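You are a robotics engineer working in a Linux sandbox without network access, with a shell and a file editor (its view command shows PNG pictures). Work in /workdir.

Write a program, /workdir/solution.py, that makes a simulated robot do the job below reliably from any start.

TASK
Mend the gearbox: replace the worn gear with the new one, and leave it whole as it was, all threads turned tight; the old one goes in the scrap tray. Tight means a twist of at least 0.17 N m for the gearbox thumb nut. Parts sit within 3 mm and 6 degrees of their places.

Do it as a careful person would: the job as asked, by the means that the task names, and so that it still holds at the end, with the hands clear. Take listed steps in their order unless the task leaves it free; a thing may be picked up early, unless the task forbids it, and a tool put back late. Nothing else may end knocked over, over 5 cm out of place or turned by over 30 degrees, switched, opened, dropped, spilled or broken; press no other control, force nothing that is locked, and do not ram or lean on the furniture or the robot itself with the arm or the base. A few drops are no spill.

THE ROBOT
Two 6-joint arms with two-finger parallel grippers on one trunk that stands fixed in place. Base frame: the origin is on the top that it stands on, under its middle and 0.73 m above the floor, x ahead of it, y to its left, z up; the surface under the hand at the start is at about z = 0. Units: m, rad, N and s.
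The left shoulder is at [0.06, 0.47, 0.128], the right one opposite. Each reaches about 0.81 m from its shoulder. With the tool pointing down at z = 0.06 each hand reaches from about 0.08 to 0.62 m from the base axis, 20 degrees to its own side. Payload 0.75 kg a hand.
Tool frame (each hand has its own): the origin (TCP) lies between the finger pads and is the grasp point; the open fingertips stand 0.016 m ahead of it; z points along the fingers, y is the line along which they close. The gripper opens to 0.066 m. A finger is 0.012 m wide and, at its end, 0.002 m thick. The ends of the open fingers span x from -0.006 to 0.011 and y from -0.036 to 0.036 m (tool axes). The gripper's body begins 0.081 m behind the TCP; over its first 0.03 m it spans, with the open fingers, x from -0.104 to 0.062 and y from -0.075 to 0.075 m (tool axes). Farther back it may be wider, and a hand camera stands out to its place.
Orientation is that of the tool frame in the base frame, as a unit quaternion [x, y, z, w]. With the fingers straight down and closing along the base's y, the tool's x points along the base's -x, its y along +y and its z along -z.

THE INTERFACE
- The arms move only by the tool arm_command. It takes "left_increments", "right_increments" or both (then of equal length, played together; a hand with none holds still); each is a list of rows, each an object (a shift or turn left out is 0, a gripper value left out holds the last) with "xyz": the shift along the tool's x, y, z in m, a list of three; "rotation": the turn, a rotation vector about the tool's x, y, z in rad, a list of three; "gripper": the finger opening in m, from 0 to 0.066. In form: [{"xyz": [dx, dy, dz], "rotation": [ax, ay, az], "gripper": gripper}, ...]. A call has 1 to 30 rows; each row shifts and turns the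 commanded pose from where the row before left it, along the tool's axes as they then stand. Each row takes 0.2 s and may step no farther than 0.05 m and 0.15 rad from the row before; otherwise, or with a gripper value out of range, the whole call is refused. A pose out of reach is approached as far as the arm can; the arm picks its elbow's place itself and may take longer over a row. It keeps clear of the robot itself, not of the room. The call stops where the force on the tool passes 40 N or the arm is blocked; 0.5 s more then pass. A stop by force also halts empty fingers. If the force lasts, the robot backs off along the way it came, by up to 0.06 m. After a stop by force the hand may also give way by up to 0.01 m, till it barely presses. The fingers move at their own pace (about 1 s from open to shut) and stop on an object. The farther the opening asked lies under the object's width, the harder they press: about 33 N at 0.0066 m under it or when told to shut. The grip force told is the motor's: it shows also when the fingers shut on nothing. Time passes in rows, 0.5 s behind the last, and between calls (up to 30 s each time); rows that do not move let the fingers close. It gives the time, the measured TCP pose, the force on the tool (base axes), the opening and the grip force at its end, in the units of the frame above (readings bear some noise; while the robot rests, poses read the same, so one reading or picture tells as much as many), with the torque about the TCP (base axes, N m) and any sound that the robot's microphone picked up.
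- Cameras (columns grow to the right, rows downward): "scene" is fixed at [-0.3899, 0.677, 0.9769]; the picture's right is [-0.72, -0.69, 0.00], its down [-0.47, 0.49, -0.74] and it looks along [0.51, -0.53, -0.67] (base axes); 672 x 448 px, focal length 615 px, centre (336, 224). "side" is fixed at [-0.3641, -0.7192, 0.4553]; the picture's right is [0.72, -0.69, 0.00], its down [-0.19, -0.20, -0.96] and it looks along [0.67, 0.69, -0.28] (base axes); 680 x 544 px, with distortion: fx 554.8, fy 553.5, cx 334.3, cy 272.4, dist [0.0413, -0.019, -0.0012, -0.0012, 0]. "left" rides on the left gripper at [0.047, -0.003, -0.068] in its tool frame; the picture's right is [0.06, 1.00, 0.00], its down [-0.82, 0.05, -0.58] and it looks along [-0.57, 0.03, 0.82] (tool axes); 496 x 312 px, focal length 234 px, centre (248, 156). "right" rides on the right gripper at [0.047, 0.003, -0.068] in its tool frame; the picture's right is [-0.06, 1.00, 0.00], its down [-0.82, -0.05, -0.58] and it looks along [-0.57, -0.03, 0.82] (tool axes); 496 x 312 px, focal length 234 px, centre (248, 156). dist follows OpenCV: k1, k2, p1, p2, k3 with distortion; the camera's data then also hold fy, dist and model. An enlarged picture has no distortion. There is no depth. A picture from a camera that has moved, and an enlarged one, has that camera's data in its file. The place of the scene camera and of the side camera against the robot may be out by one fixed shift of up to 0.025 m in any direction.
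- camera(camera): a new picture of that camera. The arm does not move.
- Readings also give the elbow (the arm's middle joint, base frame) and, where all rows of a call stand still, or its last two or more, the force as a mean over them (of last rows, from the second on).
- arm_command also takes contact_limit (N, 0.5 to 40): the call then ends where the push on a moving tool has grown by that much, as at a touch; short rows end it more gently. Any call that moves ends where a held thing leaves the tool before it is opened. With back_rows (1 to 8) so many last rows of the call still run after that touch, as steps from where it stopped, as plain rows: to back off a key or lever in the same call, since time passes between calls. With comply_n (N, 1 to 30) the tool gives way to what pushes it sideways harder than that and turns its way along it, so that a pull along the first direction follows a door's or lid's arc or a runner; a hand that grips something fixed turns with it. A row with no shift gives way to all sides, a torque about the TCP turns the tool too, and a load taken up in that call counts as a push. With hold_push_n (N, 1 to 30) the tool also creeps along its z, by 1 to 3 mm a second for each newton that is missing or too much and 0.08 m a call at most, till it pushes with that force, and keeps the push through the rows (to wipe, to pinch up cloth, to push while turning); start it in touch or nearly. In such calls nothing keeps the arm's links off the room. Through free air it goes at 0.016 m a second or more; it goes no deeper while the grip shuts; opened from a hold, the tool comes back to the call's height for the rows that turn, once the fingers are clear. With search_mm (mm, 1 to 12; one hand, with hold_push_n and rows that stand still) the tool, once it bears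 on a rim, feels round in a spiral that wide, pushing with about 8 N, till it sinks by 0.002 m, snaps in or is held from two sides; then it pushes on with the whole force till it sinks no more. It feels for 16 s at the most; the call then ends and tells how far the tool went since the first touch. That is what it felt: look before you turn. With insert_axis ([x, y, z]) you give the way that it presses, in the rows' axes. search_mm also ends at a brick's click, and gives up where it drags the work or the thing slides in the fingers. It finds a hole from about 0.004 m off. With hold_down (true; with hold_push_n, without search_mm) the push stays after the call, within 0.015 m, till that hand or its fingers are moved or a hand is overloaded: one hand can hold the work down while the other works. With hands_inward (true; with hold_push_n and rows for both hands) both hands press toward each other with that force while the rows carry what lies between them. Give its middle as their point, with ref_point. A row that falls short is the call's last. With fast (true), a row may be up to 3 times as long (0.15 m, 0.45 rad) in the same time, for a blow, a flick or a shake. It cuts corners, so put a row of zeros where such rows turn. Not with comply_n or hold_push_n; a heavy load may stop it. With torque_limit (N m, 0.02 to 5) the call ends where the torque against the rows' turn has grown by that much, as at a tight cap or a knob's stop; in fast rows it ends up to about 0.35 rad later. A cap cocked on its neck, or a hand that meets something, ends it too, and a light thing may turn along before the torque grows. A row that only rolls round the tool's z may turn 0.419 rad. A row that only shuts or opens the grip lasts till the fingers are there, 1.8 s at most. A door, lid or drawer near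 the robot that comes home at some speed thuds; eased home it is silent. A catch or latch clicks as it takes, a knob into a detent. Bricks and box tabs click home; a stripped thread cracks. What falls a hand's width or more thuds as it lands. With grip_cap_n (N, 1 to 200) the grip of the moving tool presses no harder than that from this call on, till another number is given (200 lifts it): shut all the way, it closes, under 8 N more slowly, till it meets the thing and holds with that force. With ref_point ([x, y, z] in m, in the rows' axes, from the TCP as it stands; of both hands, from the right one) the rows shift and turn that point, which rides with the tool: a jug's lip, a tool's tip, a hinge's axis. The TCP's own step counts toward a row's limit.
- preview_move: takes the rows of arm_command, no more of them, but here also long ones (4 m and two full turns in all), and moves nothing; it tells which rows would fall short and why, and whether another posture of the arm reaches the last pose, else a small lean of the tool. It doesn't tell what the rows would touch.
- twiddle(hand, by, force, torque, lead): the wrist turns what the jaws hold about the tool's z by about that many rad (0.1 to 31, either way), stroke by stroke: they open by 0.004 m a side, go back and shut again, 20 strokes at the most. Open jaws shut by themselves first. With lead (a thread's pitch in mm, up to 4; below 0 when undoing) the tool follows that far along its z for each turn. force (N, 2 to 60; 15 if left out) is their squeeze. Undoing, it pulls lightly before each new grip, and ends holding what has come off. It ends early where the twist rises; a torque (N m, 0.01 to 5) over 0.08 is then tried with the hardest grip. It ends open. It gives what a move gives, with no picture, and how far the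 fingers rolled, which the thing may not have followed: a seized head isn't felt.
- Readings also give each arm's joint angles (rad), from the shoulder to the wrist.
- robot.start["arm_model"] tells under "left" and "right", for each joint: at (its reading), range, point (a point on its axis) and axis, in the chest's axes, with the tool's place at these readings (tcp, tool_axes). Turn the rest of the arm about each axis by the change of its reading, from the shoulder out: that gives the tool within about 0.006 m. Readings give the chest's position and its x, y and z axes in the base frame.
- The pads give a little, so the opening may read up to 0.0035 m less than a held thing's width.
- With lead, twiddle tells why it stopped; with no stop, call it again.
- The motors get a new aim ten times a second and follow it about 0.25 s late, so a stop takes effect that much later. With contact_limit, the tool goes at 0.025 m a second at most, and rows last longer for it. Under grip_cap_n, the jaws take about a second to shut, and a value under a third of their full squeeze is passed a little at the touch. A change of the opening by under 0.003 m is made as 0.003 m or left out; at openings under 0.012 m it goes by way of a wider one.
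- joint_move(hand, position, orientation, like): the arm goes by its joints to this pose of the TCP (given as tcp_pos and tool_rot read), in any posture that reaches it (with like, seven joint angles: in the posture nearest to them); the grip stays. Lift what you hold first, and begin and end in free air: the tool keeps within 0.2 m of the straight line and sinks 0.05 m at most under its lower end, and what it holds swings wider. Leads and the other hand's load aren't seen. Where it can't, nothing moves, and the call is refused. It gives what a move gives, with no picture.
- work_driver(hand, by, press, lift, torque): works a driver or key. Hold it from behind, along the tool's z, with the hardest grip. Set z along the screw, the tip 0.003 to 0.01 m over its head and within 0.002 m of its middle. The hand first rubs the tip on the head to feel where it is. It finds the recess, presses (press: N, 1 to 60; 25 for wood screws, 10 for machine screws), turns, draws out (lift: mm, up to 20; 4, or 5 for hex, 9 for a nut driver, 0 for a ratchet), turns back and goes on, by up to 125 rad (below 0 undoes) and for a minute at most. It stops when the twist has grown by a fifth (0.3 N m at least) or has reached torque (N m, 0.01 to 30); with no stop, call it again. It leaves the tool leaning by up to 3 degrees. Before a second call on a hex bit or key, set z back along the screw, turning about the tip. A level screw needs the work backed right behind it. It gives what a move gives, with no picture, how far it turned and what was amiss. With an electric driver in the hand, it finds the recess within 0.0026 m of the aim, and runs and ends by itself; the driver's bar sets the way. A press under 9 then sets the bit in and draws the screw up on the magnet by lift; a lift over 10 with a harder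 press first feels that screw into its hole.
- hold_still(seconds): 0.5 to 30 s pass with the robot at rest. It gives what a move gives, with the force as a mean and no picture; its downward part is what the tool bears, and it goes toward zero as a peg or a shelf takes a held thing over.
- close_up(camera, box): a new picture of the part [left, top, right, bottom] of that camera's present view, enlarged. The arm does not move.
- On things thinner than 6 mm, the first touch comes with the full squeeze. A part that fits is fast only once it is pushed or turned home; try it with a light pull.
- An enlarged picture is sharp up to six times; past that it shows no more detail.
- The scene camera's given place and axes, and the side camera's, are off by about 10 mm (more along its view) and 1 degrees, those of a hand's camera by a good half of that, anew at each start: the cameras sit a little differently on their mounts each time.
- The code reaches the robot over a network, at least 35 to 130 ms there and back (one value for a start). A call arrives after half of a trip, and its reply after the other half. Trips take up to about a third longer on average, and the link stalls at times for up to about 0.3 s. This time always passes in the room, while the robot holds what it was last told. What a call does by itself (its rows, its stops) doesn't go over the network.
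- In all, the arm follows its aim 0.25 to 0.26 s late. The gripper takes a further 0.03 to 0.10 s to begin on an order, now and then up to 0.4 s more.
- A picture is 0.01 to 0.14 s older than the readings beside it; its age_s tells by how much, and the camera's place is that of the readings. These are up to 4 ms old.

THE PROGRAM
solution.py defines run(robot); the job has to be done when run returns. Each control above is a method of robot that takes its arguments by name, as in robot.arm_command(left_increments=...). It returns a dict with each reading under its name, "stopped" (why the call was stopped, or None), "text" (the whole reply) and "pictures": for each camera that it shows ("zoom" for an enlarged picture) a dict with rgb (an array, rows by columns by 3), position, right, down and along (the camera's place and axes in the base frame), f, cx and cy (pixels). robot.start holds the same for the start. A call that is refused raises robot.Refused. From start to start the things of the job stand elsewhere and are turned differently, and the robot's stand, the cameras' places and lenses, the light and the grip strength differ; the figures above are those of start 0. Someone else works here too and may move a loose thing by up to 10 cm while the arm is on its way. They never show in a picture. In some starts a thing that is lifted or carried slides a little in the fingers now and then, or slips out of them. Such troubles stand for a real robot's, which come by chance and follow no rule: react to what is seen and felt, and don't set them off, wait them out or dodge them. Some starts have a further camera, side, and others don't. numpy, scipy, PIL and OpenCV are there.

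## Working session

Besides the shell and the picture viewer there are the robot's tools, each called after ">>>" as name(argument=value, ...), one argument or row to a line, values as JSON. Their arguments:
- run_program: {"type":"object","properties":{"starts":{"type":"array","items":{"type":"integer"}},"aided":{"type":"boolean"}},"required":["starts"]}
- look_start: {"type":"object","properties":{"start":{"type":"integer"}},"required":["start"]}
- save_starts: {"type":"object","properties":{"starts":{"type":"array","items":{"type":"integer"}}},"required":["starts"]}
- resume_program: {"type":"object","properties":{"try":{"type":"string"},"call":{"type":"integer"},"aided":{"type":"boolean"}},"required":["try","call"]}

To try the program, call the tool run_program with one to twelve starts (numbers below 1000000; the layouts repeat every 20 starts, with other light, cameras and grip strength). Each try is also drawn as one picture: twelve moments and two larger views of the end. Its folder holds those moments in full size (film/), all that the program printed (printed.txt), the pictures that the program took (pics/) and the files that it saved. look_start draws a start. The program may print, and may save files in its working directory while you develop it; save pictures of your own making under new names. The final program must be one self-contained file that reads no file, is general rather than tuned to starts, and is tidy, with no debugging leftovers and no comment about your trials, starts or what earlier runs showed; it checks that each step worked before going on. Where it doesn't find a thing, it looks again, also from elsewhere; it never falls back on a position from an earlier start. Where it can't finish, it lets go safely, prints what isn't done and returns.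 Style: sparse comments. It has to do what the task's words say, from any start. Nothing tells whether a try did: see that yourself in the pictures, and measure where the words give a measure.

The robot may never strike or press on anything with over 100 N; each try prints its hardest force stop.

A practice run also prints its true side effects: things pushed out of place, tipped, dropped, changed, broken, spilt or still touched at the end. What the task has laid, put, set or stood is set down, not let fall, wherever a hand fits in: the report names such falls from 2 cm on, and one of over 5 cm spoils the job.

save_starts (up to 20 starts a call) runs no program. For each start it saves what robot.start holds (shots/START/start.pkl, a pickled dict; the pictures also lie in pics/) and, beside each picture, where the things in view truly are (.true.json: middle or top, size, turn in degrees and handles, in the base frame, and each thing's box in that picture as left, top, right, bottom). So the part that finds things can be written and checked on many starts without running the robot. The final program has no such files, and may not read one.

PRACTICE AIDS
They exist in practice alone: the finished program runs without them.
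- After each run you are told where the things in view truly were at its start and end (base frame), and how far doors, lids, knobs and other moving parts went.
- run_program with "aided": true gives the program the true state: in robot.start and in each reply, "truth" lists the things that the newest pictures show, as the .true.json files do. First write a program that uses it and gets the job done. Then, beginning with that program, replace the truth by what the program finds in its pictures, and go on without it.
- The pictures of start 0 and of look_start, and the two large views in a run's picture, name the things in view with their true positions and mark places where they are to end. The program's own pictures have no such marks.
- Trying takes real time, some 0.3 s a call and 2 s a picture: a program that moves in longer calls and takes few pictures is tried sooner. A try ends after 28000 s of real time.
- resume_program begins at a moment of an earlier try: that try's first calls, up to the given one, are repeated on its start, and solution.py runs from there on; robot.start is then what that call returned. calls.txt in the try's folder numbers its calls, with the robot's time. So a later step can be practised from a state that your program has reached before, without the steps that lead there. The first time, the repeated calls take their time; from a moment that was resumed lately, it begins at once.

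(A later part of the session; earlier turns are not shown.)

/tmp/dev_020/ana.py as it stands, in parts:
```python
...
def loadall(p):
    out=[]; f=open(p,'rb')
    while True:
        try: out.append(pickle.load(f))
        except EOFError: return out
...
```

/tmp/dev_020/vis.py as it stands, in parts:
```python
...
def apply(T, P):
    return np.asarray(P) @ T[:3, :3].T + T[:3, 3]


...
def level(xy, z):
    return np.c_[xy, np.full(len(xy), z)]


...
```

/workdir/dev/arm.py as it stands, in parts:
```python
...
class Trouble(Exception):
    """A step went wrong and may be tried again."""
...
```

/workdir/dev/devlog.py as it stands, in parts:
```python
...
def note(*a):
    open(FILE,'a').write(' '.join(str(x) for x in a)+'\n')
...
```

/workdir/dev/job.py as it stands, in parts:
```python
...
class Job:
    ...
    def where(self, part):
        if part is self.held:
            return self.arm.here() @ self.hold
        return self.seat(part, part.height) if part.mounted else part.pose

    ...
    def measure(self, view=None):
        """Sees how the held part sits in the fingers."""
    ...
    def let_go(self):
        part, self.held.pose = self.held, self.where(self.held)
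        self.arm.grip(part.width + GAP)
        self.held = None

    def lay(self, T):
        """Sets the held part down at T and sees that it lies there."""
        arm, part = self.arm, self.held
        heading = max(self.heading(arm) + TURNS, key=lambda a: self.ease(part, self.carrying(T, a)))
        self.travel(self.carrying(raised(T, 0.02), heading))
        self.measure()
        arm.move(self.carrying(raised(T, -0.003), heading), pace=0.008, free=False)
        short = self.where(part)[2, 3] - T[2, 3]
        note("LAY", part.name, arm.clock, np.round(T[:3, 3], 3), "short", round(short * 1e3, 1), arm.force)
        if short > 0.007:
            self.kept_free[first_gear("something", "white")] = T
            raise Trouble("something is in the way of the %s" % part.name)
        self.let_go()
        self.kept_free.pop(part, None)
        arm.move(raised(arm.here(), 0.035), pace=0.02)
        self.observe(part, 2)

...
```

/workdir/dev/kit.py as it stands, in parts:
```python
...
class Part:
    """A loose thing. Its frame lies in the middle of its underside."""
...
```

>>> run_program(
  starts=[111,115,120,121,122,123,126,129,133,134,137,138],
  aided=true,
)

```text
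start 111: the program ran to its end; ended at 664 s after 368 calls; force stops 0; side effects: none; picture: runs/024_start111/film.png
truly, at the start (base frame, m): output gear middle [0.275, -0.201, 0.048], turned -90.0 degrees; new gear middle [0.424, -0.291, 0.019], turned 83.0 degrees; middle gear middle [0.275, -0.165, 0.058], turned -90.0 degrees; bearing bridge middle [0.275, -0.165, 0.077], turned -90.0 degrees; gearbox thumb nut middle [0.275, -0.077, 0.089], turned -90.0 degrees; gearbox thumb nut middle [0.275, -0.253, 0.089], turned -90.0 degrees; worn gear middle [0.275, -0.129, 0.053], turned -90.0 degrees; scrap top [0.275, 0.013, 0.013], turned -90.0 degrees; gearbox case middle [0.3, -0.165, 0.049], turned -90.0 degrees; gearbox leaflet middle [0.579, -0.2, 0.133], turned -88.0 degrees; gearbox board middle [0.31, -0.165, 0.005], turned -90.0 degrees; dust cloth middle [0.451, 0.224, 0.001], its own corners [[0.318, 0.36, 0.002], [0.314, 0.1, 0.001], [0.577, 0.093, 0.001], [0.58, 0.353, 0.002]], 100% lying open
truly, at the end (base frame, m): output gear middle [0.272, -0.201, 0.048], turned -90.0 degrees; new gear middle [0.272, -0.129, 0.053], turned 83.0 degrees; middle gear middle [0.272, -0.165, 0.058], turned -89.0 degrees; bearing bridge middle [0.272, -0.166, 0.077], turned -90.0 degrees; gearbox thumb nut middle [0.271, -0.078, 0.089], turned 48.0 degrees; gearbox thumb nut middle [0.272, -0.254, 0.089], turned 43.0 degrees; worn gear middle [0.276, 0.016, 0.023], turned -60.0 degrees; scrap top [0.275, 0.014, 0.013], turned -90.0 degrees; dust cloth middle [0.451, 0.224, 0.001], its own corners [[0.318, 0.36, 0.002], [0.314, 0.1, 0.001], [0.577, 0.093, 0.001], [0.58, 0.353, 0.002]], 100% lying open; gearbox case middle [0.297,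 -0.165, 0.049], turned -90.0 degrees; gearbox board middle [0.311, -0.164, 0.005], turned -90.0 degrees; gearbox leaflet middle [0.579, -0.2, 0.133], turned -88.0 degrees
Trying again: the middle gear is not where it was
The gearbox is mended.

start 115: the program ran to its end; ended at 741 s after 418 calls; force stops 0; side effects: none; picture: runs/024_start115/film.png
truly, at the start (base frame, m): output gear middle [0.325, -0.051, 0.048], turned -90.0 degrees; new gear middle [0.445, -0.183, 0.019], turned 161.0 degrees; middle gear middle [0.325, -0.015, 0.058], turned -90.0 degrees; bearing bridge middle [0.325, -0.015, 0.077], turned -90.0 degrees; gearbox thumb nut middle [0.325, 0.073, 0.089], turned -90.0 degrees; gearbox thumb nut middle [0.325, -0.103, 0.089], turned -90.0 degrees; worn gear middle [0.325, 0.021, 0.053], turned -90.0 degrees; scrap top [0.325, 0.163, 0.013], turned -90.0 degrees; gearbox case middle [0.35, -0.015, 0.049], turned -90.0 degrees; gearbox board middle [0.36, -0.015, 0.005], turned -90.0 degrees; scrap tray middle [0.325, 0.163, 0.02], turned -90.0 degrees; gearbox leaflet middle [0.632, -0.031, 0.133], turned -89.0 degrees; dust cloth middle [0.501, 0.374, 0.001], its own corners [[0.368, 0.51, 0.002], [0.364, 0.25, 0.001], [0.627, 0.243, 0.001], [0.63, 0.503, 0.002]], 100% lying open
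truly, at the end (base frame, m): output gear middle [0.321, -0.049, 0.048], turned -91.0 degrees; new gear middle [0.323, 0.023, 0.053], turned 161.0 degrees; middle gear middle [0.322, -0.013, 0.058], turned -92.0 degrees; bearing bridge middle [0.322, -0.013, 0.077], turned -91.0 degrees; gearbox thumb nut middle [0.324, 0.075, 0.089], turned 43.0 degrees; gearbox thumb nut middle [0.32, -0.101, 0.089], turned 42.0 degrees; worn gear middle [0.325, 0.162, 0.023], turned -90.0 degrees; scrap top [0.325, 0.163, 0.013], turned -90.0 degrees; dust cloth middle [0.501, 0.374, 0.001], its own corners [[0.368, 0.51, 0.002], [0.364, 0.25, 0.001], [0.627, 0.243, 0.001], [0.63, 0.503, 0.002]], 100% lying open; scrap tray middle [0.325, 0.163, 0.02], turned -90.0 degrees; gearbox case middle [0.347, -0.013, 0.049], turned -91.0 degrees; gearbox board middle [0.361, -0.014, 0.005], turned -90.0 degrees
The gearbox is mended.

start 120: the program ran to its end; ended at 689 s after 377 calls; force stops 0; side effects: none; picture: runs/024_start120/film.png
truly, at the start (base frame, m): output gear middle [0.175, -0.001, 0.048], turned -90.0 degrees; new gear middle [0.295, -0.178, 0.019], turned 165.0 degrees; middle gear middle [0.175, 0.035, 0.058], turned -90.0 degrees; bearing bridge middle [0.175, 0.035, 0.077], turned -90.0 degrees; gearbox thumb nut middle [0.175, 0.123, 0.089], turned -90.0 degrees; gearbox thumb nut middle [0.175, -0.053, 0.089], turned -90.0 degrees; worn gear middle [0.175, 0.071, 0.053], turned -90.0 degrees; scrap top [0.175, 0.213, 0.013], turned -90.0 degrees; dust cloth middle [0.351, 0.424, 0.001], its own corners [[0.218, 0.56, 0.002], [0.214, 0.3, 0.001], [0.477, 0.293, 0.001], [0.48, 0.553, 0.002]], 100% lying open; scrap tray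 middle [0.175, 0.213, 0.02], turned -90.0 degrees
truly, at the end (base frame, m): output gear middle [0.175, 0.0, 0.048], turned -90.0 degrees; new gear middle [0.176, 0.071, 0.053], turned 165.0 degrees; middle gear middle [0.175, 0.036, 0.058], turned -90.0 degrees; bearing bridge middle [0.176, 0.035, 0.077], turned -90.0 degrees; gearbox thumb nut middle [0.176, 0.124, 0.089], turned 40.0 degrees; gearbox thumb nut middle [0.175, -0.052, 0.089], turned 36.0 degrees; worn gear middle [0.18, 0.21, 0.023], turned -89.0 degrees; scrap top [0.175, 0.213, 0.013], turned -90.0 degrees; dust cloth middle [0.351, 0.424, 0.001], its own corners [[0.218, 0.56, 0.002], [0.214, 0.3, 0.001], [0.477, 0.293, 0.001], [0.48, 0.553, 0.002]], 100% lying open; scrap tray middle [0.175, 0.213, 0.02], turned -90.0 degrees; gearbox leaflet middle [0.486, 0.026, 0.133], turned -91.0 degrees; gearbox case middle [0.2, 0.035, 0.049], turned -90.0 degrees; gearbox board middle [0.21, 0.035, 0.005], turned -90.0 degrees
The gearbox is mended.

start 121: the program ran to its end; ended at 688 s after 388 calls; force stops 0; side effects: none; picture: runs/024_start121/film.png
truly, at the start (base frame, m): output gear middle [0.225, -0.051, 0.048], turned -90.0 degrees; new gear middle [0.261, -0.226, 0.019], turned 34.0 degrees; middle gear middle [0.225, -0.015, 0.058], turned -90.0 degrees; bearing bridge middle [0.225, -0.015, 0.077], turned -90.0 degrees; gearbox thumb nut middle [0.225, 0.073, 0.089], turned -90.0 degrees; gearbox thumb nut middle [0.225, -0.103, 0.089], turned -90.0 degrees; worn gear middle [0.225, 0.021, 0.053], turned -90.0 degrees; scrap top [0.225, 0.163, 0.013], turned -90.0 degrees; gearbox leaflet middle [0.528, -0.025, 0.133], turned -89.0 degrees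; gearbox case middle [0.25, -0.015, 0.049], turned -90.0 degrees; gearbox board middle [0.26, -0.015, 0.005], turned -90.0 degrees; scrap tray middle [0.225, 0.163, 0.02], turned -90.0 degrees; dust cloth middle [0.401, 0.374, 0.001], its own corners [[0.268, 0.51, 0.002], [0.264, 0.25, 0.001], [0.527, 0.243, 0.001], [0.53, 0.503, 0.002]], 100% lying open
truly, at the end (base frame, m): output gear middle [0.221, -0.05, 0.048], turned -93.0 degrees; new gear middle [0.224, 0.022, 0.053], turned 31.0 degrees; middle gear middle [0.222, -0.014, 0.058], turned -94.0 degrees; bearing bridge middle [0.222, -0.013, 0.077], turned -93.0 degrees; gearbox thumb nut middle [0.227, 0.074, 0.089], turned 38.0 degrees; gearbox thumb nut middle [0.218, -0.102, 0.089], turned 41.0 degrees; worn gear middle [0.225, 0.161, 0.023], turned -90.0 degrees; scrap top [0.225, 0.164, 0.013], turned -90.0 degrees; dust cloth middle [0.401, 0.374, 0.001], its own corners [[0.268, 0.51, 0.002], [0.264, 0.25, 0.001], [0.527, 0.243, 0.001], [0.53, 0.503, 0.002]], 100% lying open; scrap tray middle [0.225, 0.164, 0.02], turned -90.0 degrees; gearbox leaflet middle [0.528, -0.025, 0.133], turned -89.0 degrees
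The gearbox is mended.

start 122: the program ran to its end; ended at 739 s after 409 calls; force stops 0; side effects: none; picture: runs/024_start122/film.png
truly, at the start (base frame, m): output gear middle [0.175, -0.151, 0.048], turned -90.0 degrees; new gear middle [0.267, -0.354, 0.015], turned -6.0 degrees; middle gear middle [0.175, -0.115, 0.058], turned -90.0 degrees; bearing bridge middle [0.175, -0.115, 0.077], turned -90.0 degrees; gearbox thumb nut middle [0.175, -0.027, 0.089], turned -90.0 degrees; gearbox thumb nut middle [0.175, -0.203, 0.089], turned -90.0 degrees; worn gear middle [0.175, -0.079, 0.053], turned -90.0 degrees; scrap top [0.175, 0.063, 0.013], turned -90.0 degrees; scrap tray middle [0.175, 0.063, 0.02], turned -90.0 degrees; gearbox case middle [0.2, -0.115, 0.049], turned -90.0 degrees; gearbox board middle [0.21, -0.115, 0.005], turned -90.0 degrees; gearbox leaflet middle [0.481, -0.131, 0.133], turned -88.0 degrees; dust cloth middle [0.351, 0.274, 0.001], its own corners [[0.218, 0.41, 0.002], [0.214, 0.15, 0.001], [0.477, 0.143, 0.001], [0.48, 0.403, 0.002]], 100% lying open
truly, at the end (base frame, m): output gear middle [0.174, -0.154, 0.048], turned -88.0 degrees; new gear middle [0.172, -0.082, 0.053], turned -10.0 degrees; middle gear middle [0.173, -0.118, 0.058], turned -89.0 degrees; bearing bridge middle [0.173, -0.118, 0.077], turned -88.0 degrees; gearbox thumb nut middle [0.17, -0.03, 0.089], turned 43.0 degrees; gearbox thumb nut middle [0.175, -0.206, 0.089], turned 42.0 degrees; worn gear middle [0.176, 0.061, 0.023], turned -90.0 degrees; scrap top [0.176, 0.063, 0.013], turned -90.0 degrees; dust cloth middle [0.351, 0.274, 0.001], its own corners [[0.218, 0.41, 0.002], [0.214, 0.15, 0.001], [0.477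, 0.143, 0.001], [0.48, 0.403, 0.002]], 100% lying open; gearbox leaflet middle [0.481, -0.131, 0.133], turned -88.0 degrees; gearbox board middle [0.211, -0.115, 0.005], turned -90.0 degrees; gearbox case middle [0.198, -0.117, 0.049], turned -88.0 degrees; scrap tray middle [0.176, 0.063, 0.02], turned -90.0 degrees
The gearbox is mended.

start 123: the program ran to its end; ended at 729 s after 386 calls; force stops 0; side effects: none; picture: runs/024_start123/film.png
truly, at the start (base frame, m): output gear middle [0.225, -0.051, 0.048], turned -90.0 degrees; new gear middle [0.273, -0.228, 0.019], turned -110.0 degrees; middle gear middle [0.225, -0.015, 0.058], turned -90.0 degrees; bearing bridge middle [0.225, -0.015, 0.077], turned -90.0 degrees; gearbox thumb nut middle [0.225, 0.073, 0.089], turned -90.0 degrees; gearbox thumb nut middle [0.225, -0.103, 0.089], turned -90.0 degrees; worn gear middle [0.225, 0.021, 0.053], turned -90.0 degrees; scrap top [0.225, 0.163, 0.013], turned -90.0 degrees; gearbox leaflet middle [0.525, -0.015, 0.133], turned -90.0 degrees; gearbox case middle [0.25, -0.015, 0.049], turned -90.0 degrees; gearbox board middle [0.26, -0.015, 0.005], turned -90.0 degrees; scrap tray middle [0.225, 0.163, 0.02], turned -90.0 degrees; dust cloth middle [0.401, 0.374, 0.001], its own corners [[0.268, 0.51, 0.002], [0.264, 0.25, 0.001], [0.527, 0.243, 0.001], [0.53, 0.503, 0.002]], 100% lying open
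truly, at the end (base frame, m): output gear middle [0.224, -0.052, 0.048], turned -90.0 degrees; new gear middle [0.224, 0.02, 0.053], turned -110.0 degrees; middle gear middle [0.223, -0.016, 0.058], turned -90.0 degrees; bearing bridge middle [0.224, -0.016, 0.077], turned -90.0 degrees; gearbox thumb nut middle [0.223, 0.072, 0.089], turned 10.0 degrees; gearbox thumb nut middle [0.224, -0.104, 0.089], turned 7.0 degrees; worn gear middle [0.226, 0.16, 0.023], turned -89.0 degrees; scrap top [0.225, 0.162, 0.013], turned -90.0 degrees; dust cloth middle [0.401, 0.374, 0.001], its own corners [[0.268, 0.51, 0.002], [0.264, 0.25, 0.001], [0.527, 0.243, 0.001], [0.53, 0.503, 0.002]], 100% lying open; scrap tray middle [0.225, 0.162, 0.02], turned -90.0 degrees; gearbox leaflet middle [0.525, -0.015, 0.133], turned -90.0 degrees
Trying again: the thumb nut is not where it was
The gearbox is mended.

start 126: the program ran to its end; ended at 729 s after 409 calls; force stops 0; side effects: none; picture: runs/024_start126/film.png
truly, at the start (base frame, m): output gear middle [0.325, -0.101, 0.048], turned -90.0 degrees; new gear middle [0.341, -0.283, 0.019], turned 44.0 degrees; middle gear middle [0.325, -0.065, 0.058], turned -90.0 degrees; bearing bridge middle [0.325, -0.065, 0.077], turned -90.0 degrees; gearbox thumb nut middle [0.325, 0.023, 0.089], turned -90.0 degrees; gearbox thumb nut middle [0.325, -0.153, 0.089], turned -90.0 degrees; worn gear middle [0.325, -0.029, 0.053], turned -90.0 degrees; scrap top [0.325, 0.113, 0.013], turned -90.0 degrees; scrap tray middle [0.325, 0.113, 0.02], turned -90.0 degrees; gearbox case middle [0.35, -0.065, 0.049], turned -90.0 degrees; gearbox board middle [0.36, -0.065, 0.005], turned -90.0 degrees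; gearbox leaflet middle [0.625, -0.057, 0.133], turned -90.0 degrees; dust cloth middle [0.501, 0.324, 0.001], its own corners [[0.368, 0.46, 0.002], [0.364, 0.2, 0.001], [0.627, 0.193, 0.001], [0.63, 0.453, 0.002]], 100% lying open
truly, at the end (base frame, m): output gear middle [0.32, -0.101, 0.048], turned -91.0 degrees; new gear middle [0.321, -0.029, 0.053], turned 44.0 degrees; middle gear middle [0.32, -0.065, 0.058], turned -91.0 degrees; bearing bridge middle [0.32, -0.066, 0.077], turned -90.0 degrees; gearbox thumb nut middle [0.321, 0.023, 0.089], turned 43.0 degrees; gearbox thumb nut middle [0.32, -0.153, 0.089], turned 48.0 degrees; worn gear middle [0.326, 0.107, 0.023], turned -90.0 degrees; scrap top [0.325, 0.112, 0.013], turned -90.0 degrees; dust cloth middle [0.501, 0.324, 0.001], its own corners [[0.368, 0.46, 0.002], [0.364, 0.2, 0.001], [0.627, 0.193, 0.001], [0.63, 0.453, 0.002]], 100% lying open; scrap tray middle [0.325, 0.112, 0.02], turned -90.0 degrees; gearbox case middle [0.346, -0.066, 0.049], turned -90.0 degrees; gearbox board middle [0.36, -0.065, 0.005], turned -90.0 degrees
The gearbox is mended.

start 129: the program ran to its end; ended at 710 s after 378 calls; force stops 0; side effects: none; picture: runs/024_start129/film.png
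truly, at the start (base frame, m): output gear middle [0.225, -0.101, 0.048], turned -90.0 degrees; new gear middle [0.375, -0.238, 0.019], turned -29.0 degrees; middle gear middle [0.225, -0.065, 0.058], turned -90.0 degrees; bearing bridge middle [0.225, -0.065, 0.077], turned -90.0 degrees; gearbox thumb nut middle [0.225, 0.023, 0.089], turned -90.0 degrees; gearbox thumb nut middle [0.225, -0.153, 0.089], turned -90.0 degrees; worn gear middle [0.225, -0.029, 0.053], turned -90.0 degrees; scrap top [0.225, 0.113, 0.013], turned -90.0 degrees; gearbox case middle [0.25, -0.065, 0.049], turned -90.0 degrees; scrap tray middle [0.225, 0.113, 0.02], turned -90.0 degrees; gearbox board middle [0.26, -0.065, 0.005], turned -90.0 degrees; gearbox leaflet middle [0.534, -0.078, 0.133], turned -91.0 degrees; dust cloth middle [0.401, 0.324, 0.001], its own corners [[0.268, 0.46, 0.002], [0.264, 0.2, 0.001], [0.527, 0.193, 0.001], [0.53, 0.453, 0.002]], 100% lying open
truly, at the end (base frame, m): output gear middle [0.224, -0.099, 0.048], turned -91.0 degrees; new gear middle [0.225, -0.027, 0.053], turned -29.0 degrees; middle gear middle [0.224, -0.063, 0.058], turned -92.0 degrees; bearing bridge middle [0.224, -0.063, 0.077], turned -91.0 degrees; gearbox thumb nut middle [0.226, 0.025, 0.089], turned 46.0 degrees; gearbox thumb nut middle [0.223, -0.151, 0.089], turned 51.0 degrees; worn gear middle [0.227, 0.111, 0.023], turned -90.0 degrees; scrap top [0.225, 0.113, 0.013], turned -90.0 degrees; dust cloth middle [0.401, 0.324, 0.001], its own corners [[0.268, 0.46, 0.002], [0.264, 0.2, 0.001], [0.527, 0.193, 0.001], [0.53, 0.453, 0.002]], 100% lying open; scrap tray middle [0.225, 0.113, 0.02], turned -90.0 degrees; gearbox leaflet middle [0.534, -0.078, 0.133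], turned -91.0 degrees; gearbox board middle [0.261, -0.065, 0.005], turned -90.0 degrees; gearbox case middle [0.249, -0.064, 0.049], turned -91.0 degrees
Trying again: the thumb nut is not where it was
The gearbox is mended.

start 133: the program ran to its end; ended at 747 s after 403 calls; force stops 0; side effects: none; picture: runs/024_start133/film.png
truly, at the start (base frame, m): output gear middle [0.175, -0.101, 0.048], turned -90.0 degrees; new gear middle [0.305, -0.162, 0.019], turned -110.0 degrees; middle gear middle [0.175, -0.065, 0.058], turned -90.0 degrees; bearing bridge middle [0.175, -0.065, 0.077], turned -90.0 degrees; gearbox thumb nut middle [0.175, 0.023, 0.089], turned -90.0 degrees; gearbox thumb nut middle [0.175, -0.153, 0.089], turned -90.0 degrees; worn gear middle [0.175, -0.029, 0.053], turned -90.0 degrees; scrap top [0.175, 0.113, 0.013], turned -90.0 degrees; scrap tray middle [0.175, 0.113, 0.02], turned -90.0 degrees; gearbox leaflet middle [0.48, -0.063, 0.133], turned -91.0 degrees; gearbox case middle [0.2, -0.065, 0.049], turned -90.0 degrees; gearbox board middle [0.21, -0.065, 0.005], turned -90.0 degrees; dust cloth middle [0.351, 0.324, 0.001], its own corners [[0.218, 0.46, 0.002], [0.214, 0.2, 0.001], [0.477, 0.193, 0.001], [0.48, 0.453, 0.002]], 100% lying open
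truly, at the end (base frame, m): output gear middle [0.176, -0.097, 0.048], turned -88.0 degrees; new gear middle [0.175, -0.025, 0.053], turned -107.0 degrees; middle gear middle [0.175, -0.061, 0.058], turned -89.0 degrees; bearing bridge middle [0.175, -0.061, 0.077], turned -88.0 degrees; gearbox thumb nut middle [0.173, 0.026, 0.089], turned 44.0 degrees; gearbox thumb nut middle [0.178, -0.15, 0.089], turned 39.0 degrees; worn gear middle [0.174, 0.111, 0.023], turned -91.0 degrees; scrap top [0.175, 0.114, 0.013], turned -90.0 degrees; dust cloth middle [0.351, 0.324, 0.001], its own corners [[0.218, 0.46, 0.002], [0.214, 0.2, 0.001], [0.477, 0.193, 0.001], [0.48, 0.453, 0.002]], 100% lying open; gearbox leaflet middle [0.48, -0.063, 0.133], turned -91.0 degrees; scrap tray middle [0.175, 0.114, 0.02], turned -90.0 degrees; gearbox board middle [0.21, -0.064, 0.005], turned -90.0 degrees; gearbox case middle [0.2, -0.061, 0.049], turned -88.0 degrees
Trying again: the thumb nut slid in the fingers
The gearbox is mended.

start 134: the program ran to its end; ended at 742 s after 413 calls; force stops 0; side effects: none; picture: runs/024_start134/film.png
truly, at the start (base frame, m): output gear middle [0.175, -0.151, 0.048], turned -90.0 degrees; new gear middle [0.292, -0.303, 0.019], turned 77.0 degrees; middle gear middle [0.175, -0.115, 0.058], turned -90.0 degrees; bearing bridge middle [0.175, -0.115, 0.077], turned -90.0 degrees; gearbox thumb nut middle [0.175, -0.027, 0.089], turned -90.0 degrees; gearbox thumb nut middle [0.175, -0.203, 0.089], turned -90.0 degrees; worn gear middle [0.175, -0.079, 0.053], turned -90.0 degrees; scrap top [0.175, 0.063, 0.013], turned -90.0 degrees; gearbox leaflet middle [0.475, -0.113, 0.133], turned -90.0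 degrees; scrap tray middle [0.175, 0.063, 0.02], turned -90.0 degrees; gearbox case middle [0.2, -0.115, 0.049], turned -90.0 degrees; gearbox board middle [0.21, -0.115, 0.005], turned -90.0 degrees; dust cloth middle [0.351, 0.274, 0.001], its own corners [[0.218, 0.41, 0.002], [0.214, 0.15, 0.001], [0.477, 0.143, 0.001], [0.48, 0.403, 0.002]], 100% lying open
truly, at the end (base frame, m): output gear middle [0.171, -0.155, 0.048], turned -90.0 degrees; new gear middle [0.172, -0.083, 0.053], turned 74.0 degrees; middle gear middle [0.171, -0.119, 0.058], turned -91.0 degrees; bearing bridge middle [0.171, -0.119, 0.077], turned -90.0 degrees; gearbox thumb nut middle [0.172, -0.031, 0.089], turned 68.0 degrees; gearbox thumb nut middle [0.171, -0.207, 0.089], turned 39.0 degrees; worn gear middle [0.176, 0.061, 0.023], turned -59.0 degrees; scrap top [0.175, 0.061, 0.013], turned -90.0 degrees; dust cloth middle [0.351, 0.274, 0.001], its own corners [[0.218, 0.41, 0.002], [0.214, 0.15, 0.001], [0.477, 0.143, 0.001], [0.48, 0.403, 0.002]], 100% lying open; gearbox leaflet middle [0.475, -0.113, 0.133], turned -90.0 degrees; gearbox board middle [0.21, -0.118, 0.005], turned -90.0 degrees; gearbox case middle [0.197, -0.119, 0.049], turned -90.0 degrees; scrap tray middle [0.175, 0.061, 0.02], turned -90.0 degrees
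Trying again: stopped in row 7 (right hand): the held thing left the tool
The gearbox is mended.

start 137: the program ran to its end; ended at 752 s after 416 calls; force stops 0; side effects: none; picture: runs/024_start137/film.png
truly, at the start (base frame, m): output gear middle [0.325, -0.101, 0.048], turned -90.0 degrees; new gear middle [0.336, -0.216, 0.019], turned -3.0 degrees; middle gear middle [0.325, -0.065, 0.058], turned -90.0 degrees; bearing bridge middle [0.325, -0.065, 0.077], turned -90.0 degrees; gearbox thumb nut middle [0.325, 0.023, 0.089], turned -90.0 degrees; gearbox thumb nut middle [0.325, -0.153, 0.089], turned -90.0 degrees; worn gear middle [0.325, -0.029, 0.053], turned -90.0 degrees; scrap top [0.325, 0.113, 0.013], turned -90.0 degrees; scrap tray middle [0.325, 0.113, 0.02], turned -90.0 degrees; gearbox case middle [0.35, -0.065, 0.049], turned -90.0 degrees; gearbox board middle [0.36, -0.065, 0.005], turned -90.0 degrees; gearbox leaflet middle [0.633, -0.044, 0.133], turned -89.0 degrees; dust cloth middle [0.501, 0.324, 0.001], its own corners [[0.368, 0.46, 0.002], [0.364, 0.2, 0.001], [0.627, 0.193, 0.001], [0.63, 0.453, 0.002]], 100% lying open
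truly, at the end (base frame, m): output gear middle [0.326, -0.102, 0.048], turned -91.0 degrees; new gear middle [0.327, -0.031, 0.053], turned -5.0 degrees; middle gear middle [0.327, -0.066, 0.058], turned -92.0 degrees; bearing bridge middle [0.327, -0.067, 0.077], turned -91.0 degrees; gearbox thumb nut middle [0.329, 0.021, 0.089], turned 40.0 degrees; gearbox thumb nut middle [0.324, -0.155, 0.089], turned 43.0 degrees; worn gear middle [0.325, 0.111, 0.023], turned -90.0 degrees; scrap top [0.325, 0.113, 0.013], turned -90.0 degrees; dust cloth middle [0.501, 0.324, 0.001], its own corners [[0.368, 0.46, 0.002], [0.364, 0.2, 0.001], [0.627, 0.193, 0.001], [0.63, 0.453, 0.002]], 100% lying open; scrap tray middle [0.325, 0.113, 0.02], turned -90.0 degrees; gearbox case middle [0.352, -0.067, 0.049], turned -91.0 degrees; gearbox board middle [0.36, -0.066, 0.005], turned -90.0 degrees
Trying again: something is in the way of the middle gear
Trying again: the new gear is not where it was
The gearbox is mended.

start 138: the program ran to its end; ended at 714 s after 388 calls; force stops 0; side effects: none; picture: runs/024_start138/film.png
truly, at the start (base frame, m): output gear middle [0.225, -0.101, 0.048], turned -90.0 degrees; new gear middle [0.262, -0.282, 0.019], turned 27.0 degrees; middle gear middle [0.225, -0.065, 0.058], turned -90.0 degrees; bearing bridge middle [0.225, -0.065, 0.077], turned -90.0 degrees; gearbox thumb nut middle [0.225, 0.023, 0.089], turned -90.0 degrees; gearbox thumb nut middle [0.225, -0.153, 0.089], turned -90.0 degrees; worn gear middle [0.225, -0.029, 0.053], turned -90.0 degrees; scrap top [0.225, 0.113, 0.013], turned -90.0 degrees; scrap tray middle [0.225, 0.113, 0.02], turned -90.0 degrees; gearbox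 leaflet middle [0.531, -0.068, 0.133], turned -89.0 degrees; gearbox case middle [0.25, -0.065, 0.049], turned -90.0 degrees; gearbox board middle [0.26, -0.065, 0.005], turned -90.0 degrees; dust cloth middle [0.401, 0.324, 0.001], its own corners [[0.268, 0.46, 0.002], [0.264, 0.2, 0.001], [0.527, 0.193, 0.001], [0.53, 0.453, 0.002]], 100% lying open
truly, at the end (base frame, m): output gear middle [0.224, -0.101, 0.048], turned -90.0 degrees; new gear middle [0.223, -0.029, 0.053], turned 27.0 degrees; middle gear middle [0.223, -0.065, 0.058], turned -90.0 degrees; bearing bridge middle [0.223, -0.065, 0.077], turned -90.0 degrees; gearbox thumb nut middle [0.223, 0.023, 0.089], turned 43.0 degrees; gearbox thumb nut middle [0.224, -0.153, 0.089], turned 44.0 degrees; worn gear middle [0.225, 0.108, 0.023], turned -88.0 degrees; scrap top [0.225, 0.113, 0.013], turned -90.0 degrees; dust cloth middle [0.401, 0.324, 0.001], its own corners [[0.268, 0.46, 0.002], [0.264, 0.2, 0.001], [0.527, 0.193, 0.001], [0.53, 0.453, 0.002]], 100% lying open; scrap tray middle [0.225, 0.113, 0.02], turned -90.0 degrees; gearbox leaflet middle [0.531, -0.068, 0.133], turned -89.0 degrees; gearbox board middle [0.261, -0.065, 0.005], turned -90.0 degrees; gearbox case middle [0.248, -0.065, 0.049], turned -90.0 degrees
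Trying again: the bridge is not where it was
The gearbox is mended.
```

```bash
cd /workdir; python3 dev/summ.py 024; grep -h FINGERS runs/024*/log.txt | awk '{print $3}' | sort | head -8 | tr '\n' ' '
```

```text
## 024_start111 0 34 132 227 249 275 301 340 382 410 532
   7 TROUBLE 343.7 the middle gear is not where it was
   9 TIGHTENED friction 0.02 twist 0.27 10 False 33.3
   10 ENTER thumb nut 6.6 [-2.2 -2.5 5.1]
   10 TIGHTENED friction -0.02 twist 0.27 9 False 33.5
## 024_start115 0 36 138 232 257 278 311 398 435 462 603
   6 SEAT new gear [-0. 0.5 5.3] 0.5 [-4. 8.1 -2.2]
   9 HOLD thumb nut [ 1.1 -0.2 2. ] 0.5
   9 TIGHTENED friction 0.01 twist 0.26 9 False 33.4
   10 TIGHTENED friction 0.02 twist 0.28 10 False 33.2
## 024_start120 0 29 125 215 243 265 294 364 397 424 549
   9 TIGHTENED friction 0.03 twist 0.29 8 False 32.9
   10 HOLD thumb nut [-0.2 0.2 -2. ] 0.6
   10 TIGHTENED friction 0.00 twist 0.29 8 False 32.8
## 024_start121 0 61 162 260 281 302 332 361 388 417 547
   9 TIGHTENED friction 0.01 twist 0.30 11 False 32.5
   10 TIGHTENED friction 0.04 twist 0.28 6 False 33.4
## 024_start122 0 41 155 247 268 290 349 385 420 450 591
   5 LAY worn gear 344.8 [0.174 0.062 0.013] short -3.3 [-0.7 0.1 -0.8]
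   9 TIGHTENED friction 0.02 twist 0.28 10 False 33.2
   10 TIGHTENED friction 0.02 twist 0.26 9 False 33.2
## 024_start123 0 39 154 264 286 309 342 392 429 453 591
   1 PULL 1.3 height 6.43 seen 6.95 [ 0.6 1. -1.9]
   2 PULL 2.0 height 6.43 seen 7.53 [-0.2 1.1 -2.5]
   6 ENTER new gear 36.3 [0.8 2.1 9.7]
   9 TIGHTENED friction 0.03 twist 0.27 10 False 32.6
   10 TROUBLE 600.1 the thumb nut is not where it was
   10 TIGHTENED friction 0.01 twist 0.31 9 False 33.1
## 024_start126 0 37 153 251 272 297 356 397 433 468 599
   9 NUT 1.46 seen 0.13
   9 TIGHTENED friction 0.02 twist 0.28 8 False 32.9
   10 TIGHTENED friction 0.02 twist 0.27 9 False 33.0
## 024_start129 0 37 138 243 265 288 320 366 393 425 577
   9 TROUBLE 434.8 the thumb nut is not where it was
   9 TIGHTENED friction -0.01 twist 0.28 8 False 32.9
   10 TIGHTENED friction -0.01 twist 0.28 9 False 33.1
## 024_start133 0 36 147 254 275 300 340 378 408 441 612
   9 ENTER thumb nut 7.2 [ 0.9 -2.5 6.2]
   9 PULL 6.2 height 5.13 seen 10.02 [ 1.6 -5.1 0.9]
   9 HOLD thumb nut [-2.4 0.1 1.7] 4.8
   9 TROUBLE 492.8 the thumb nut slid in the fingers
   9 TIGHTENED friction 0.00 twist 0.27 5 False 33.6
   10 TIGHTENED friction 0.00 twist 0.27 6 False 33.3
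## 024_start134 0 44 154 251 273 312 341 380 414 447 595
   4  STOP 286.0 stopped in row 7 (right hand): the held thing left the tool; the commanded pose is now the measured one
   4 TROUBLE 286.0 stopped in row 7 (right hand): the held thing left the tool
   9 TIGHTENED friction 0.01 twist 0.29 11 False 33.2
   10 TIGHTENED friction 0.00 twist 0.29 8 False 32.9
## 024_start137 0 37 147 243 264 296 358 411 443 470 613
   4 LAY middle gear 284.0 [ 0.254 -0.22 0.009] short 7.8 [ 0.4 0.4 19.4]
   4 TROUBLE 284.0 something is in the way of the middle gear
   6 TROUBLE 365.8 the new gear is not where it was
   9 TIGHTENED friction 0.03 twist 0.28 10 False 33.7
   10 ENTER thumb nut 6.7 [-2.8 -5. 4.7]
   10 TIGHTENED friction 0.03 twist 0.27 10 False 33.4
## 024_start138 0 41 144 246 266 289 328 363 393 437 575
   8 TROUBLE 396.7 the bridge is not where it was
   9 TIGHTENED friction 0.01 twist 0.28 10 False 33.3
   10 TIGHTENED friction 0.00 twist 0.28 7 False 33.1
0.73 0.75 0.76 0.77 0.78 0.79 0.79 0.81 
```

```bash
cd /workdir; cat > dev/moves.py <<'E'
import sys,glob
sys.path.insert(0,'/workdir/dev')
from ana import *
for p in sorted(sum((glob.glob('/workdir/runs/%s*/rec.pkl'%b) for b in sys.argv[1:]),[])):
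    rec=loadall(p); last={}; t=0; hand={}
    steps=[(float(l.split('clock')[1].split()[0]),l.split()[2]) for l in open(p[:-7]+'log.txt') if l.startswith('=== STEP')]
    track=[]
    for n,k,r,i in rec:
        t=r.get('clock',t)
        if 'left_tcp_pos' in r: track.append((t,np.array(r['left_tcp_pos']),np.array(r['right_tcp_pos']),r['left_finger_force'],r['right_finger_force']))
        if not r.get('pictures'): continue
        T=r.get('truth') or []
        for o in T:
            if 'centre' not in o or 'nut' in o['name']: continue
            c=np.array(o['centre']); nm=o['name']
            if nm in last:
                c0,t0=last[nm]
                near=any(min(np.linalg.norm(x[1]-c0) if x[3]>5 else 1,np.linalg.norm(x[2]-c0) if x[4]>5 else 1)<.045 for x in track if t0-.1<=x[0]<=t+.1)
                if np.linalg.norm(c-c0)>.012 and not near and c0[2]<.03: print(p[14:26],nm,'%.0f-%.0f'%(t0,t),'step',[s for a,s in steps if a<=t0][-1],[s for a,s in steps if a<=t][-1],c0,c,'d %.3f'%np.linalg.norm(c-c0),o.get('tilt'))
            last[nm]=(c,t)
E
python3 dev/moves.py 018 019 024; grep -h PULL runs/024*/log.txt runs/019*/log.txt | awk '{print $2,$4,$6}' | python3 -c "
import sys,numpy as np
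A=np.array([l.split() for l in sys.stdin if 'None' not in l],float)
for nm,m in(('free',A[:,1]>6),('engaged',A[:,1]<6)):
    print(nm,'lifted',np.sort(A[m,0])); print(' seen-h',np.sort(np.round(A[m,2]-np.minimum(A[m,1],6.05),1)))
"
```

```text
018_start63/ middle gear 374-381 step 6 7 [ 0.215 -0.174  0.024] [ 0.157 -0.2    0.024] d 0.064 0
018_start67/ worn gear 444-463 step 9 9 [0.175 0.061 0.023] [0.212 0.179 0.023] d 0.124 0
018_start67/ gearbox board 444-463 step 9 9 [ 0.21  -0.115  0.005] [0.231 0.    0.005] d 0.117 0
018_start67/ dust cloth 444-463 step 9 9 [0.351 0.274 0.001] [0.366 0.3   0.004] d 0.030 None
018_start67/ scrap tray 444-463 step 9 9 [0.175 0.062 0.02 ] [0.212 0.18  0.02 ] d 0.124 0
018_start71/ new gear 313-318 step 6 6 [ 0.424 -0.291  0.019] [ 0.416 -0.344  0.019] d 0.054 0
018_start76/ middle gear 344-347 step 7 7 [ 0.175 -0.174  0.024] [ 0.097 -0.151  0.024] d 0.081 0
018_start79/ bearing bridge 407-414 step 7 8 [0.427 0.067 0.013] [0.393 0.    0.013] d 0.075 0
024_start111 middle gear 335-344 step 6 7 [ 0.275 -0.324  0.024] [ 0.202 -0.326  0.024] d 0.073 0
024_start137 new gear 243-247 step 3 3 [ 0.336 -0.216  0.019] [ 0.246 -0.232  0.019] d 0.091 0
024_start138 bearing bridge 389-397 step 7 8 [ 0.336 -0.142  0.013] [ 0.386 -0.106  0.013] d 0.062 0
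free lifted [1.3 1.9 2.  2.  2.  2.1 2.4 2.5 2.6 2.7 2.7 2.9 2.9 2.9 2.9 3.  3.2 3.3
 3.3 3.4 3.4 3.4 3.4 3.5 3.5 3.5 3.6 3.6 3.6 3.7 3.8 3.8 3.9 4.  4.1 4.1
 4.2 4.2 4.2 4.3 4.3 4.5 4.5 4.6 4.6 4.6 4.8 4.9 5.  5.3 5.8]
 seen-h [0.9 1.2 1.5 1.5 1.6 1.6 1.6 1.7 1.9 2.  2.1 2.3 2.3 2.3 2.4 2.6 2.6 2.7
 3.  3.1 3.1 3.1 3.2 3.2 3.2 3.3 3.3 3.4 3.5 3.5 3.7 3.7 3.8 3.9 3.9 3.9
 3.9 4.  4.  4.  4.1 4.1 4.1 4.2 4.2 4.3 4.7 4.8 4.9 5.  5.1]
engaged lifted [ 0.   0.   0.   0.1  0.1  0.2  0.4  0.5  0.6  0.6  0.8  0.8  0.8  0.9
  1.   1.   1.1  1.2  1.2  1.2  1.3  1.4  1.4  1.5  1.5  1.5  1.6  1.6
  1.7  1.7  1.7  1.8  2.   2.   2.   2.   2.1  2.2  2.3  2.3  2.3  2.5
  3.1  3.1  3.2  3.3  3.7  3.8  6.2 10.3]
 seen-h [-1.1 -0.4 -0.2 -0.2 -0.2 -0.2 -0.1 -0.1 -0.1 -0.1 -0.1 -0.   0.  -0.
 -0.   0.   0.1  0.1  0.1  0.2  0.2  0.2  0.2  0.2  0.2  0.2  0.3  0.3
  0.3  0.3  0.4  0.4  0.4  0.4  0.5  0.5  0.5  0.5  0.7  0.7  0.7  0.8
  1.   1.   1.   1.   1.1  1.8  4.9 10.8]
```

```bash
cd /workdir; cat > dev/slips.py <<'E'
import sys,glob
sys.path.insert(0,'/workdir/dev')
from ana import *
for p in sorted(sum((glob.glob('/workdir/runs/%s*/log.txt'%b) for b in sys.argv[1:]),[])):
    L=open(p).read().split('\n')
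    for i,l in enumerate(L):
        if 'STOP' in l and 'left the tool' in l:
            t=float(l.split()[1]); step=[x for x in L[:i] if x.startswith('=== STEP')][-1].split('call')[0]
            rec=loadall(p[:-7]+'rec.pkl'); r=[x for x in rec if x[2].get('clock')==t and x[2].get('stopped')][0]; side='left' if 'left hand' in l else 'right'
            print(p[14:26],step,t,r[2][side+'_tcp_pos'],len(list(r[1].values())[0]),l.split('stopped')[1][:12],[x for x in L[:i] if x.startswith(('GRIP','PULL'))][-1][:30],r[2]['text'][-150:].replace('\n',' ') if 0 else '')
            print('    ',[x for x in L[i:] if x.startswith(' see')][0][:200])
E
python3 dev/slips.py 018 019 024; grep -l "left the tool" runs/020*/printed.txt; cat runs/020*/printed.txt | grep Trying | sort | uniq -c; grep -h HOLD runs/01[89]*/log.txt runs/024*/log.txt | awk '{print}' | python3 -c "
import sys,re
for l in sys.stdin:
    n=[float(x) for x in re.findall(r'-?\d+\.?\d*',l)]
    if max(map(abs,n[:3]))>1.8 or n[3]>2.5: print(l,end='')
"
```

```text
019_start88/ === STEP 3 take off the bridge  261.3 [0.3671, -0.0855, 0.0458] 14  in row 14 ( GRIP bridge 254.8 0.0272 [ 0.1 
      see  130_bridge r 271.0 0.49 135 col 1.00 moved [-3.5 -0.4  4.6  3.3 -4.9 -0.3] at [371.5 -67.3   4.3] tilt 6.0 [([0.366, -0.066, 0.013], 0)]
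019_start97/ === STEP 7 fit the middle gear  378.5 [0.252, -0.217, 0.1591] 15  in row 5 (r GRIP middle gear 375.1 0.0145  
      see  213_middle r 383.3 0.67 179 col 1.00 moved [-0.1 -0.2 -0.2  0.2 -0.  -0.4] at [ 264.3 -217.8    9.2] tilt 0.2 [([0.268, -0.223, 0.024], 0)]
019_start98/ === STEP 7 fit the middle gear  357.5 [0.2047, -0.2223, 0.0598] 4  in row 4 (r GRIP middle gear 356.1 0.0144  
      see  203_middle r 364.8 0.58 156 col 1.00 moved [-1.   0.1  1.2  0.4 -0.4  0.2] at [ 203.8 -220.2    7.8] tilt 0.5 [([0.208, -0.224, 0.024], 0)]
024_start134 === STEP 4 take off the middle gear  286.0 [0.1828, -0.1192, 0.1184] 9  in row 7 (r GRIP middle gear 283.7 0.0144  
      see  155_middle r 291.1 0.69 168 col 1.00 moved [ 0.1  0.3  0.5 -0.1 -0.1  0.9] at [ 179.7 -118.    42.7] tilt 0.1 [([0.175, -0.114, 0.058], 0)]
runs/020_start110/printed.txt
runs/020_start111/printed.txt
      1 Trying again: stopped in row 11 (left hand): the held thing left the tool
      1 Trying again: stopped in row 3 (left hand): the force on the tool passed its limit at 44 N (the readings are from after the stop)
      1 Trying again: stopped in row 3 (left hand): the force on the tool passed its limit at 45 N (the readings are from after the stop)
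      1 Trying again: stopped in row 3 (left hand): the force on the tool passed its limit at 46 N (the readings are from after the stop)
      1 Trying again: stopped in row 7 (right hand): the held thing left the tool
      3 Trying again: stopped in row 8 (right hand): the held thing left the tool
      2 Trying again: the fingers lost the thumb nut
      5 Trying again: the gearbox is not where it was
      1 Trying again: the middle gear slid in the fingers
      2 Trying again: the new gear is not where it was
      2 Trying again: the thumb nut is not where it was
HOLD new gear [ 0.7 -0.1 -0.2] 3.5
HOLD new gear [ 1.  -0.1 -0.4] 4.6
HOLD bridge [ 0.8 -0.1  1.9] 0.9
HOLD middle gear [ 2.   0.1 -0.9] 2.9
HOLD middle gear [ 2.1  0.  -1. ] 3.0
HOLD bridge [0.8 0.2 4. ] 1.1
HOLD bridge [1.2 0.  2.1] 0.3
HOLD middle gear [-0.1 -0.1  6.1] 0.6
HOLD middle gear [0.  0.1 5.4] 0.9
HOLD thumb nut [ 1.1 -0.2  2. ] 0.5
HOLD thumb nut [-0.2  0.2 -2. ] 0.6
HOLD thumb nut [-2.4  0.1  1.7] 4.8
```

```bash
cd /workdir; cat runs/020_start110/printed.txt; ls runs/020_start110/pics | grep scene.png | tr '\n' ' '; python3 - <<'E'
s=open('dev/job.py').read()
old=s[s.index("        short = self.where(part)[2, 3] - T[2, 3]"):s.index("        self.let_go()\n        self.kept_free.pop")]
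new='''        self.measure()
        short = apply(self.where(part), level(part.rim, 0))[:, 2].max() - T[2, 3]
        note("LAY", part.name, arm.clock, np.round(T[:3, 3], 3), "short", round(short * 1e3, 1), arm.force)
        if short > 0.006:
            self.kept_free[Part("something", part.solids, [])] = T
            raise Trouble("something is in the way of the %s" % part.name)
'''
s=s.replace(old,new)
open('dev/job.py','w').write(s)
E
grep -h "LAY" runs/01[89]*/log.txt runs/024*/log.txt | python3 -c "
import sys,collections,numpy as np
D=collections.defaultdict(list)
for l in sys.stdin: D[l.split()[1]].append(float(l.split('short')[1].split()[0]))
for k,v in D.items(): print(k,len(v),np.percentile(v,[0,10,50,90,100]))"; sed -n '/STEP 7/,/STEP 8/p' runs/019_start97/log.txt | grep -v settle | head -20 | cut -c1-190
```

```text
Trying again: stopped in row 11 (left hand): the held thing left the tool
Trying again: the thumb nut is not where it was
The gearbox is mended.
000_scene.png 001_scene.png 008_scene.png 022_scene.png 186_scene.png 392_scene.png thumb 74 [-1.5  -0.77  0.1   0.6   1.3 ]
bridge 36 [-0.9  -0.35  0.65  1.8   3.  ]
middle 39 [-1.2  -0.8  -0.2   1.22  7.8 ]
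worn 41 [-3.3 -1.5 -0.2  0.7  1.6]
new 8 [-0.2   0.29  0.75  1.13  1.2 ]
=== STEP 7 fit the middle gear call 197 clock 363.7 real 557
    went 367.4 15 [-132.1 -624.6  999.3   -0.7 -375.3  141.4] short [ -9.9  20.  -17.4   0.4  10.4  14.4] rest [  2.9 -18.    4.4   2.4  -2.   -3.7] play [ 3.  18.7 11.2  2.3  5.7  1.5]
 see  199_middle r 367.4 0.68 179 col 1.00 moved [0.1 0.1 0.2 0.3 0.1 0.3] at [ 251.9 -220.1    8.1] tilt 0.3 [([0.256, -0.225, 0.024], 0)]
    went 369.9 7 [  -8.3   81.5   41.5    3.9 -111.6   18.4] short [ 0.8  6.9  4.1 -4.2 -0.4 -0.4] rest [ -1.3 -14.1  -9.7   2.5   5.8   2.1] play [ 3.2 21.1 10.2  2.3  5.   2. ]
 see  201_middle r 369.9 0.69 147 col 0.90 moved [ 0.4 -0.3 -0.1  0.6  0.   0.2] at [ 252.  -220.4    8.2] tilt 0.6 [([0.256, -0.225, 0.024], 0)]
    went 371.5 3 [0. 0. 0. 0. 0. 0.] short [ 1.8  2.5  5.7  0.3 -4.  -7.4] rest [ -0.7 -12.   -7.7   1.1   5.6   1.9] play [ 3.2 22.  10.3  2.1  5.   2. ]
    went 372.7 3 [0. 0. 0. 0. 0. 0.] short [ 1.4  2.5  0.9 -2.6  1.8 -3.2] rest [ -0.7 -11.   -4.2   1.3   3.2  -2.6] play [ 3.2 22.5 10.6  2.   5.2  1.7]
    went 373.9 3 [0. 0. 0. 0. 0. 0.] short [ 0.3  2.4  1.4 -0.7 -7.3  2.4] rest [ -0.7 -10.   -4.2   0.3   4.2  -4. ] play [ 3.2 22.9 10.6  1.8  5.9  2.4]
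GRIP middle gear 375.1 0.0145 [ 0.4  0.3 -1.3 -7.3  6.5  2.7]
    went 376.6 4 [ -0.  -12.3  -9.1  -0.7  21.3  -1.2] short [ 1.2 15.3  3.6  0.5 -0.6  5.8] rest [-0.7 -9.1 -4.2  0.3  1.6 -4. ] play [ 3.2 23.4 10.6  1.8  4.4  2.4]
    STOP 378.5 stopped in row 5 (right hand): the held thing left the tool; the commanded pose is now the measured one
TROUBLE 378.5 stopped in row 5 (right hand): the held thing left the tool
candidates middle gear [([0.267, -0.213], 1.78), ([0.249, -0.223], 0.5), ([0.284, -0.223], 0.41)]
    went 383.3 8 [ -30.4 -295.6  173.8    1.8  148.8 -565.1] short [ 2.3  7.   1.2 -3.8 -0.4  0.2] rest [0. 0. 0. 0. 0. 0.] play [ 3.2 23.4 10.6  1.8  4.4  2.4]
 look 212 r 383.3 0.49 281 surprise [ 0.6  0.9  1.1 -0.3  0.3 -0.1] at [-123.5 -238.6  181.9] G [322.6 -60.6  -0.4] m [ 1.2 -0.   0.  -0. ]
candidates middle gear [([0.264, -0.218], 1.9), ([0.244, -0.223], 0.46), ([0.364, -0.258], 0.31)]
 see  213_middle r 383.3 0.67 179 col 1.00 moved [-0.1 -0.2 -0.2  0.2 -0.  -0.4] at [ 264.3 -217.8    9.2] tilt 0.2 [([0.268, -0.223, 0.024], 0)]
    went 387.3 11 [   9.8  418.9  -83.8    0.6 -332.4  621.4] short [ -0.6 -18.6  -0.4   1.4  -1.9  -1.1] rest [ 2.1  7.   1.1 -3.8 -0.4  0.1] play [ 3.2 23.3 10.6  1.8  4.4  2.4]
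 see  215_middle r 387.3 0.70 178 col 1.00 moved [ 0.7 -0.5  0.8  0.3  0.2  0.5] at [ 264.6 -218.5    8.4] tilt 0.4 [([0.268, -0.223, 0.024], 0)]
    went 389.6 6 [  -1.7   44.9   53.4    4.7 -115.1    6.9] short [-3.9 -0.8 -7.5 -0.7  5.7  5.5] rest [ 1.7 -5.1  0.9 -3.  -1.8 -0.7] play [ 3.1 18.3 10.6  1.8  4.5  2.3]
```

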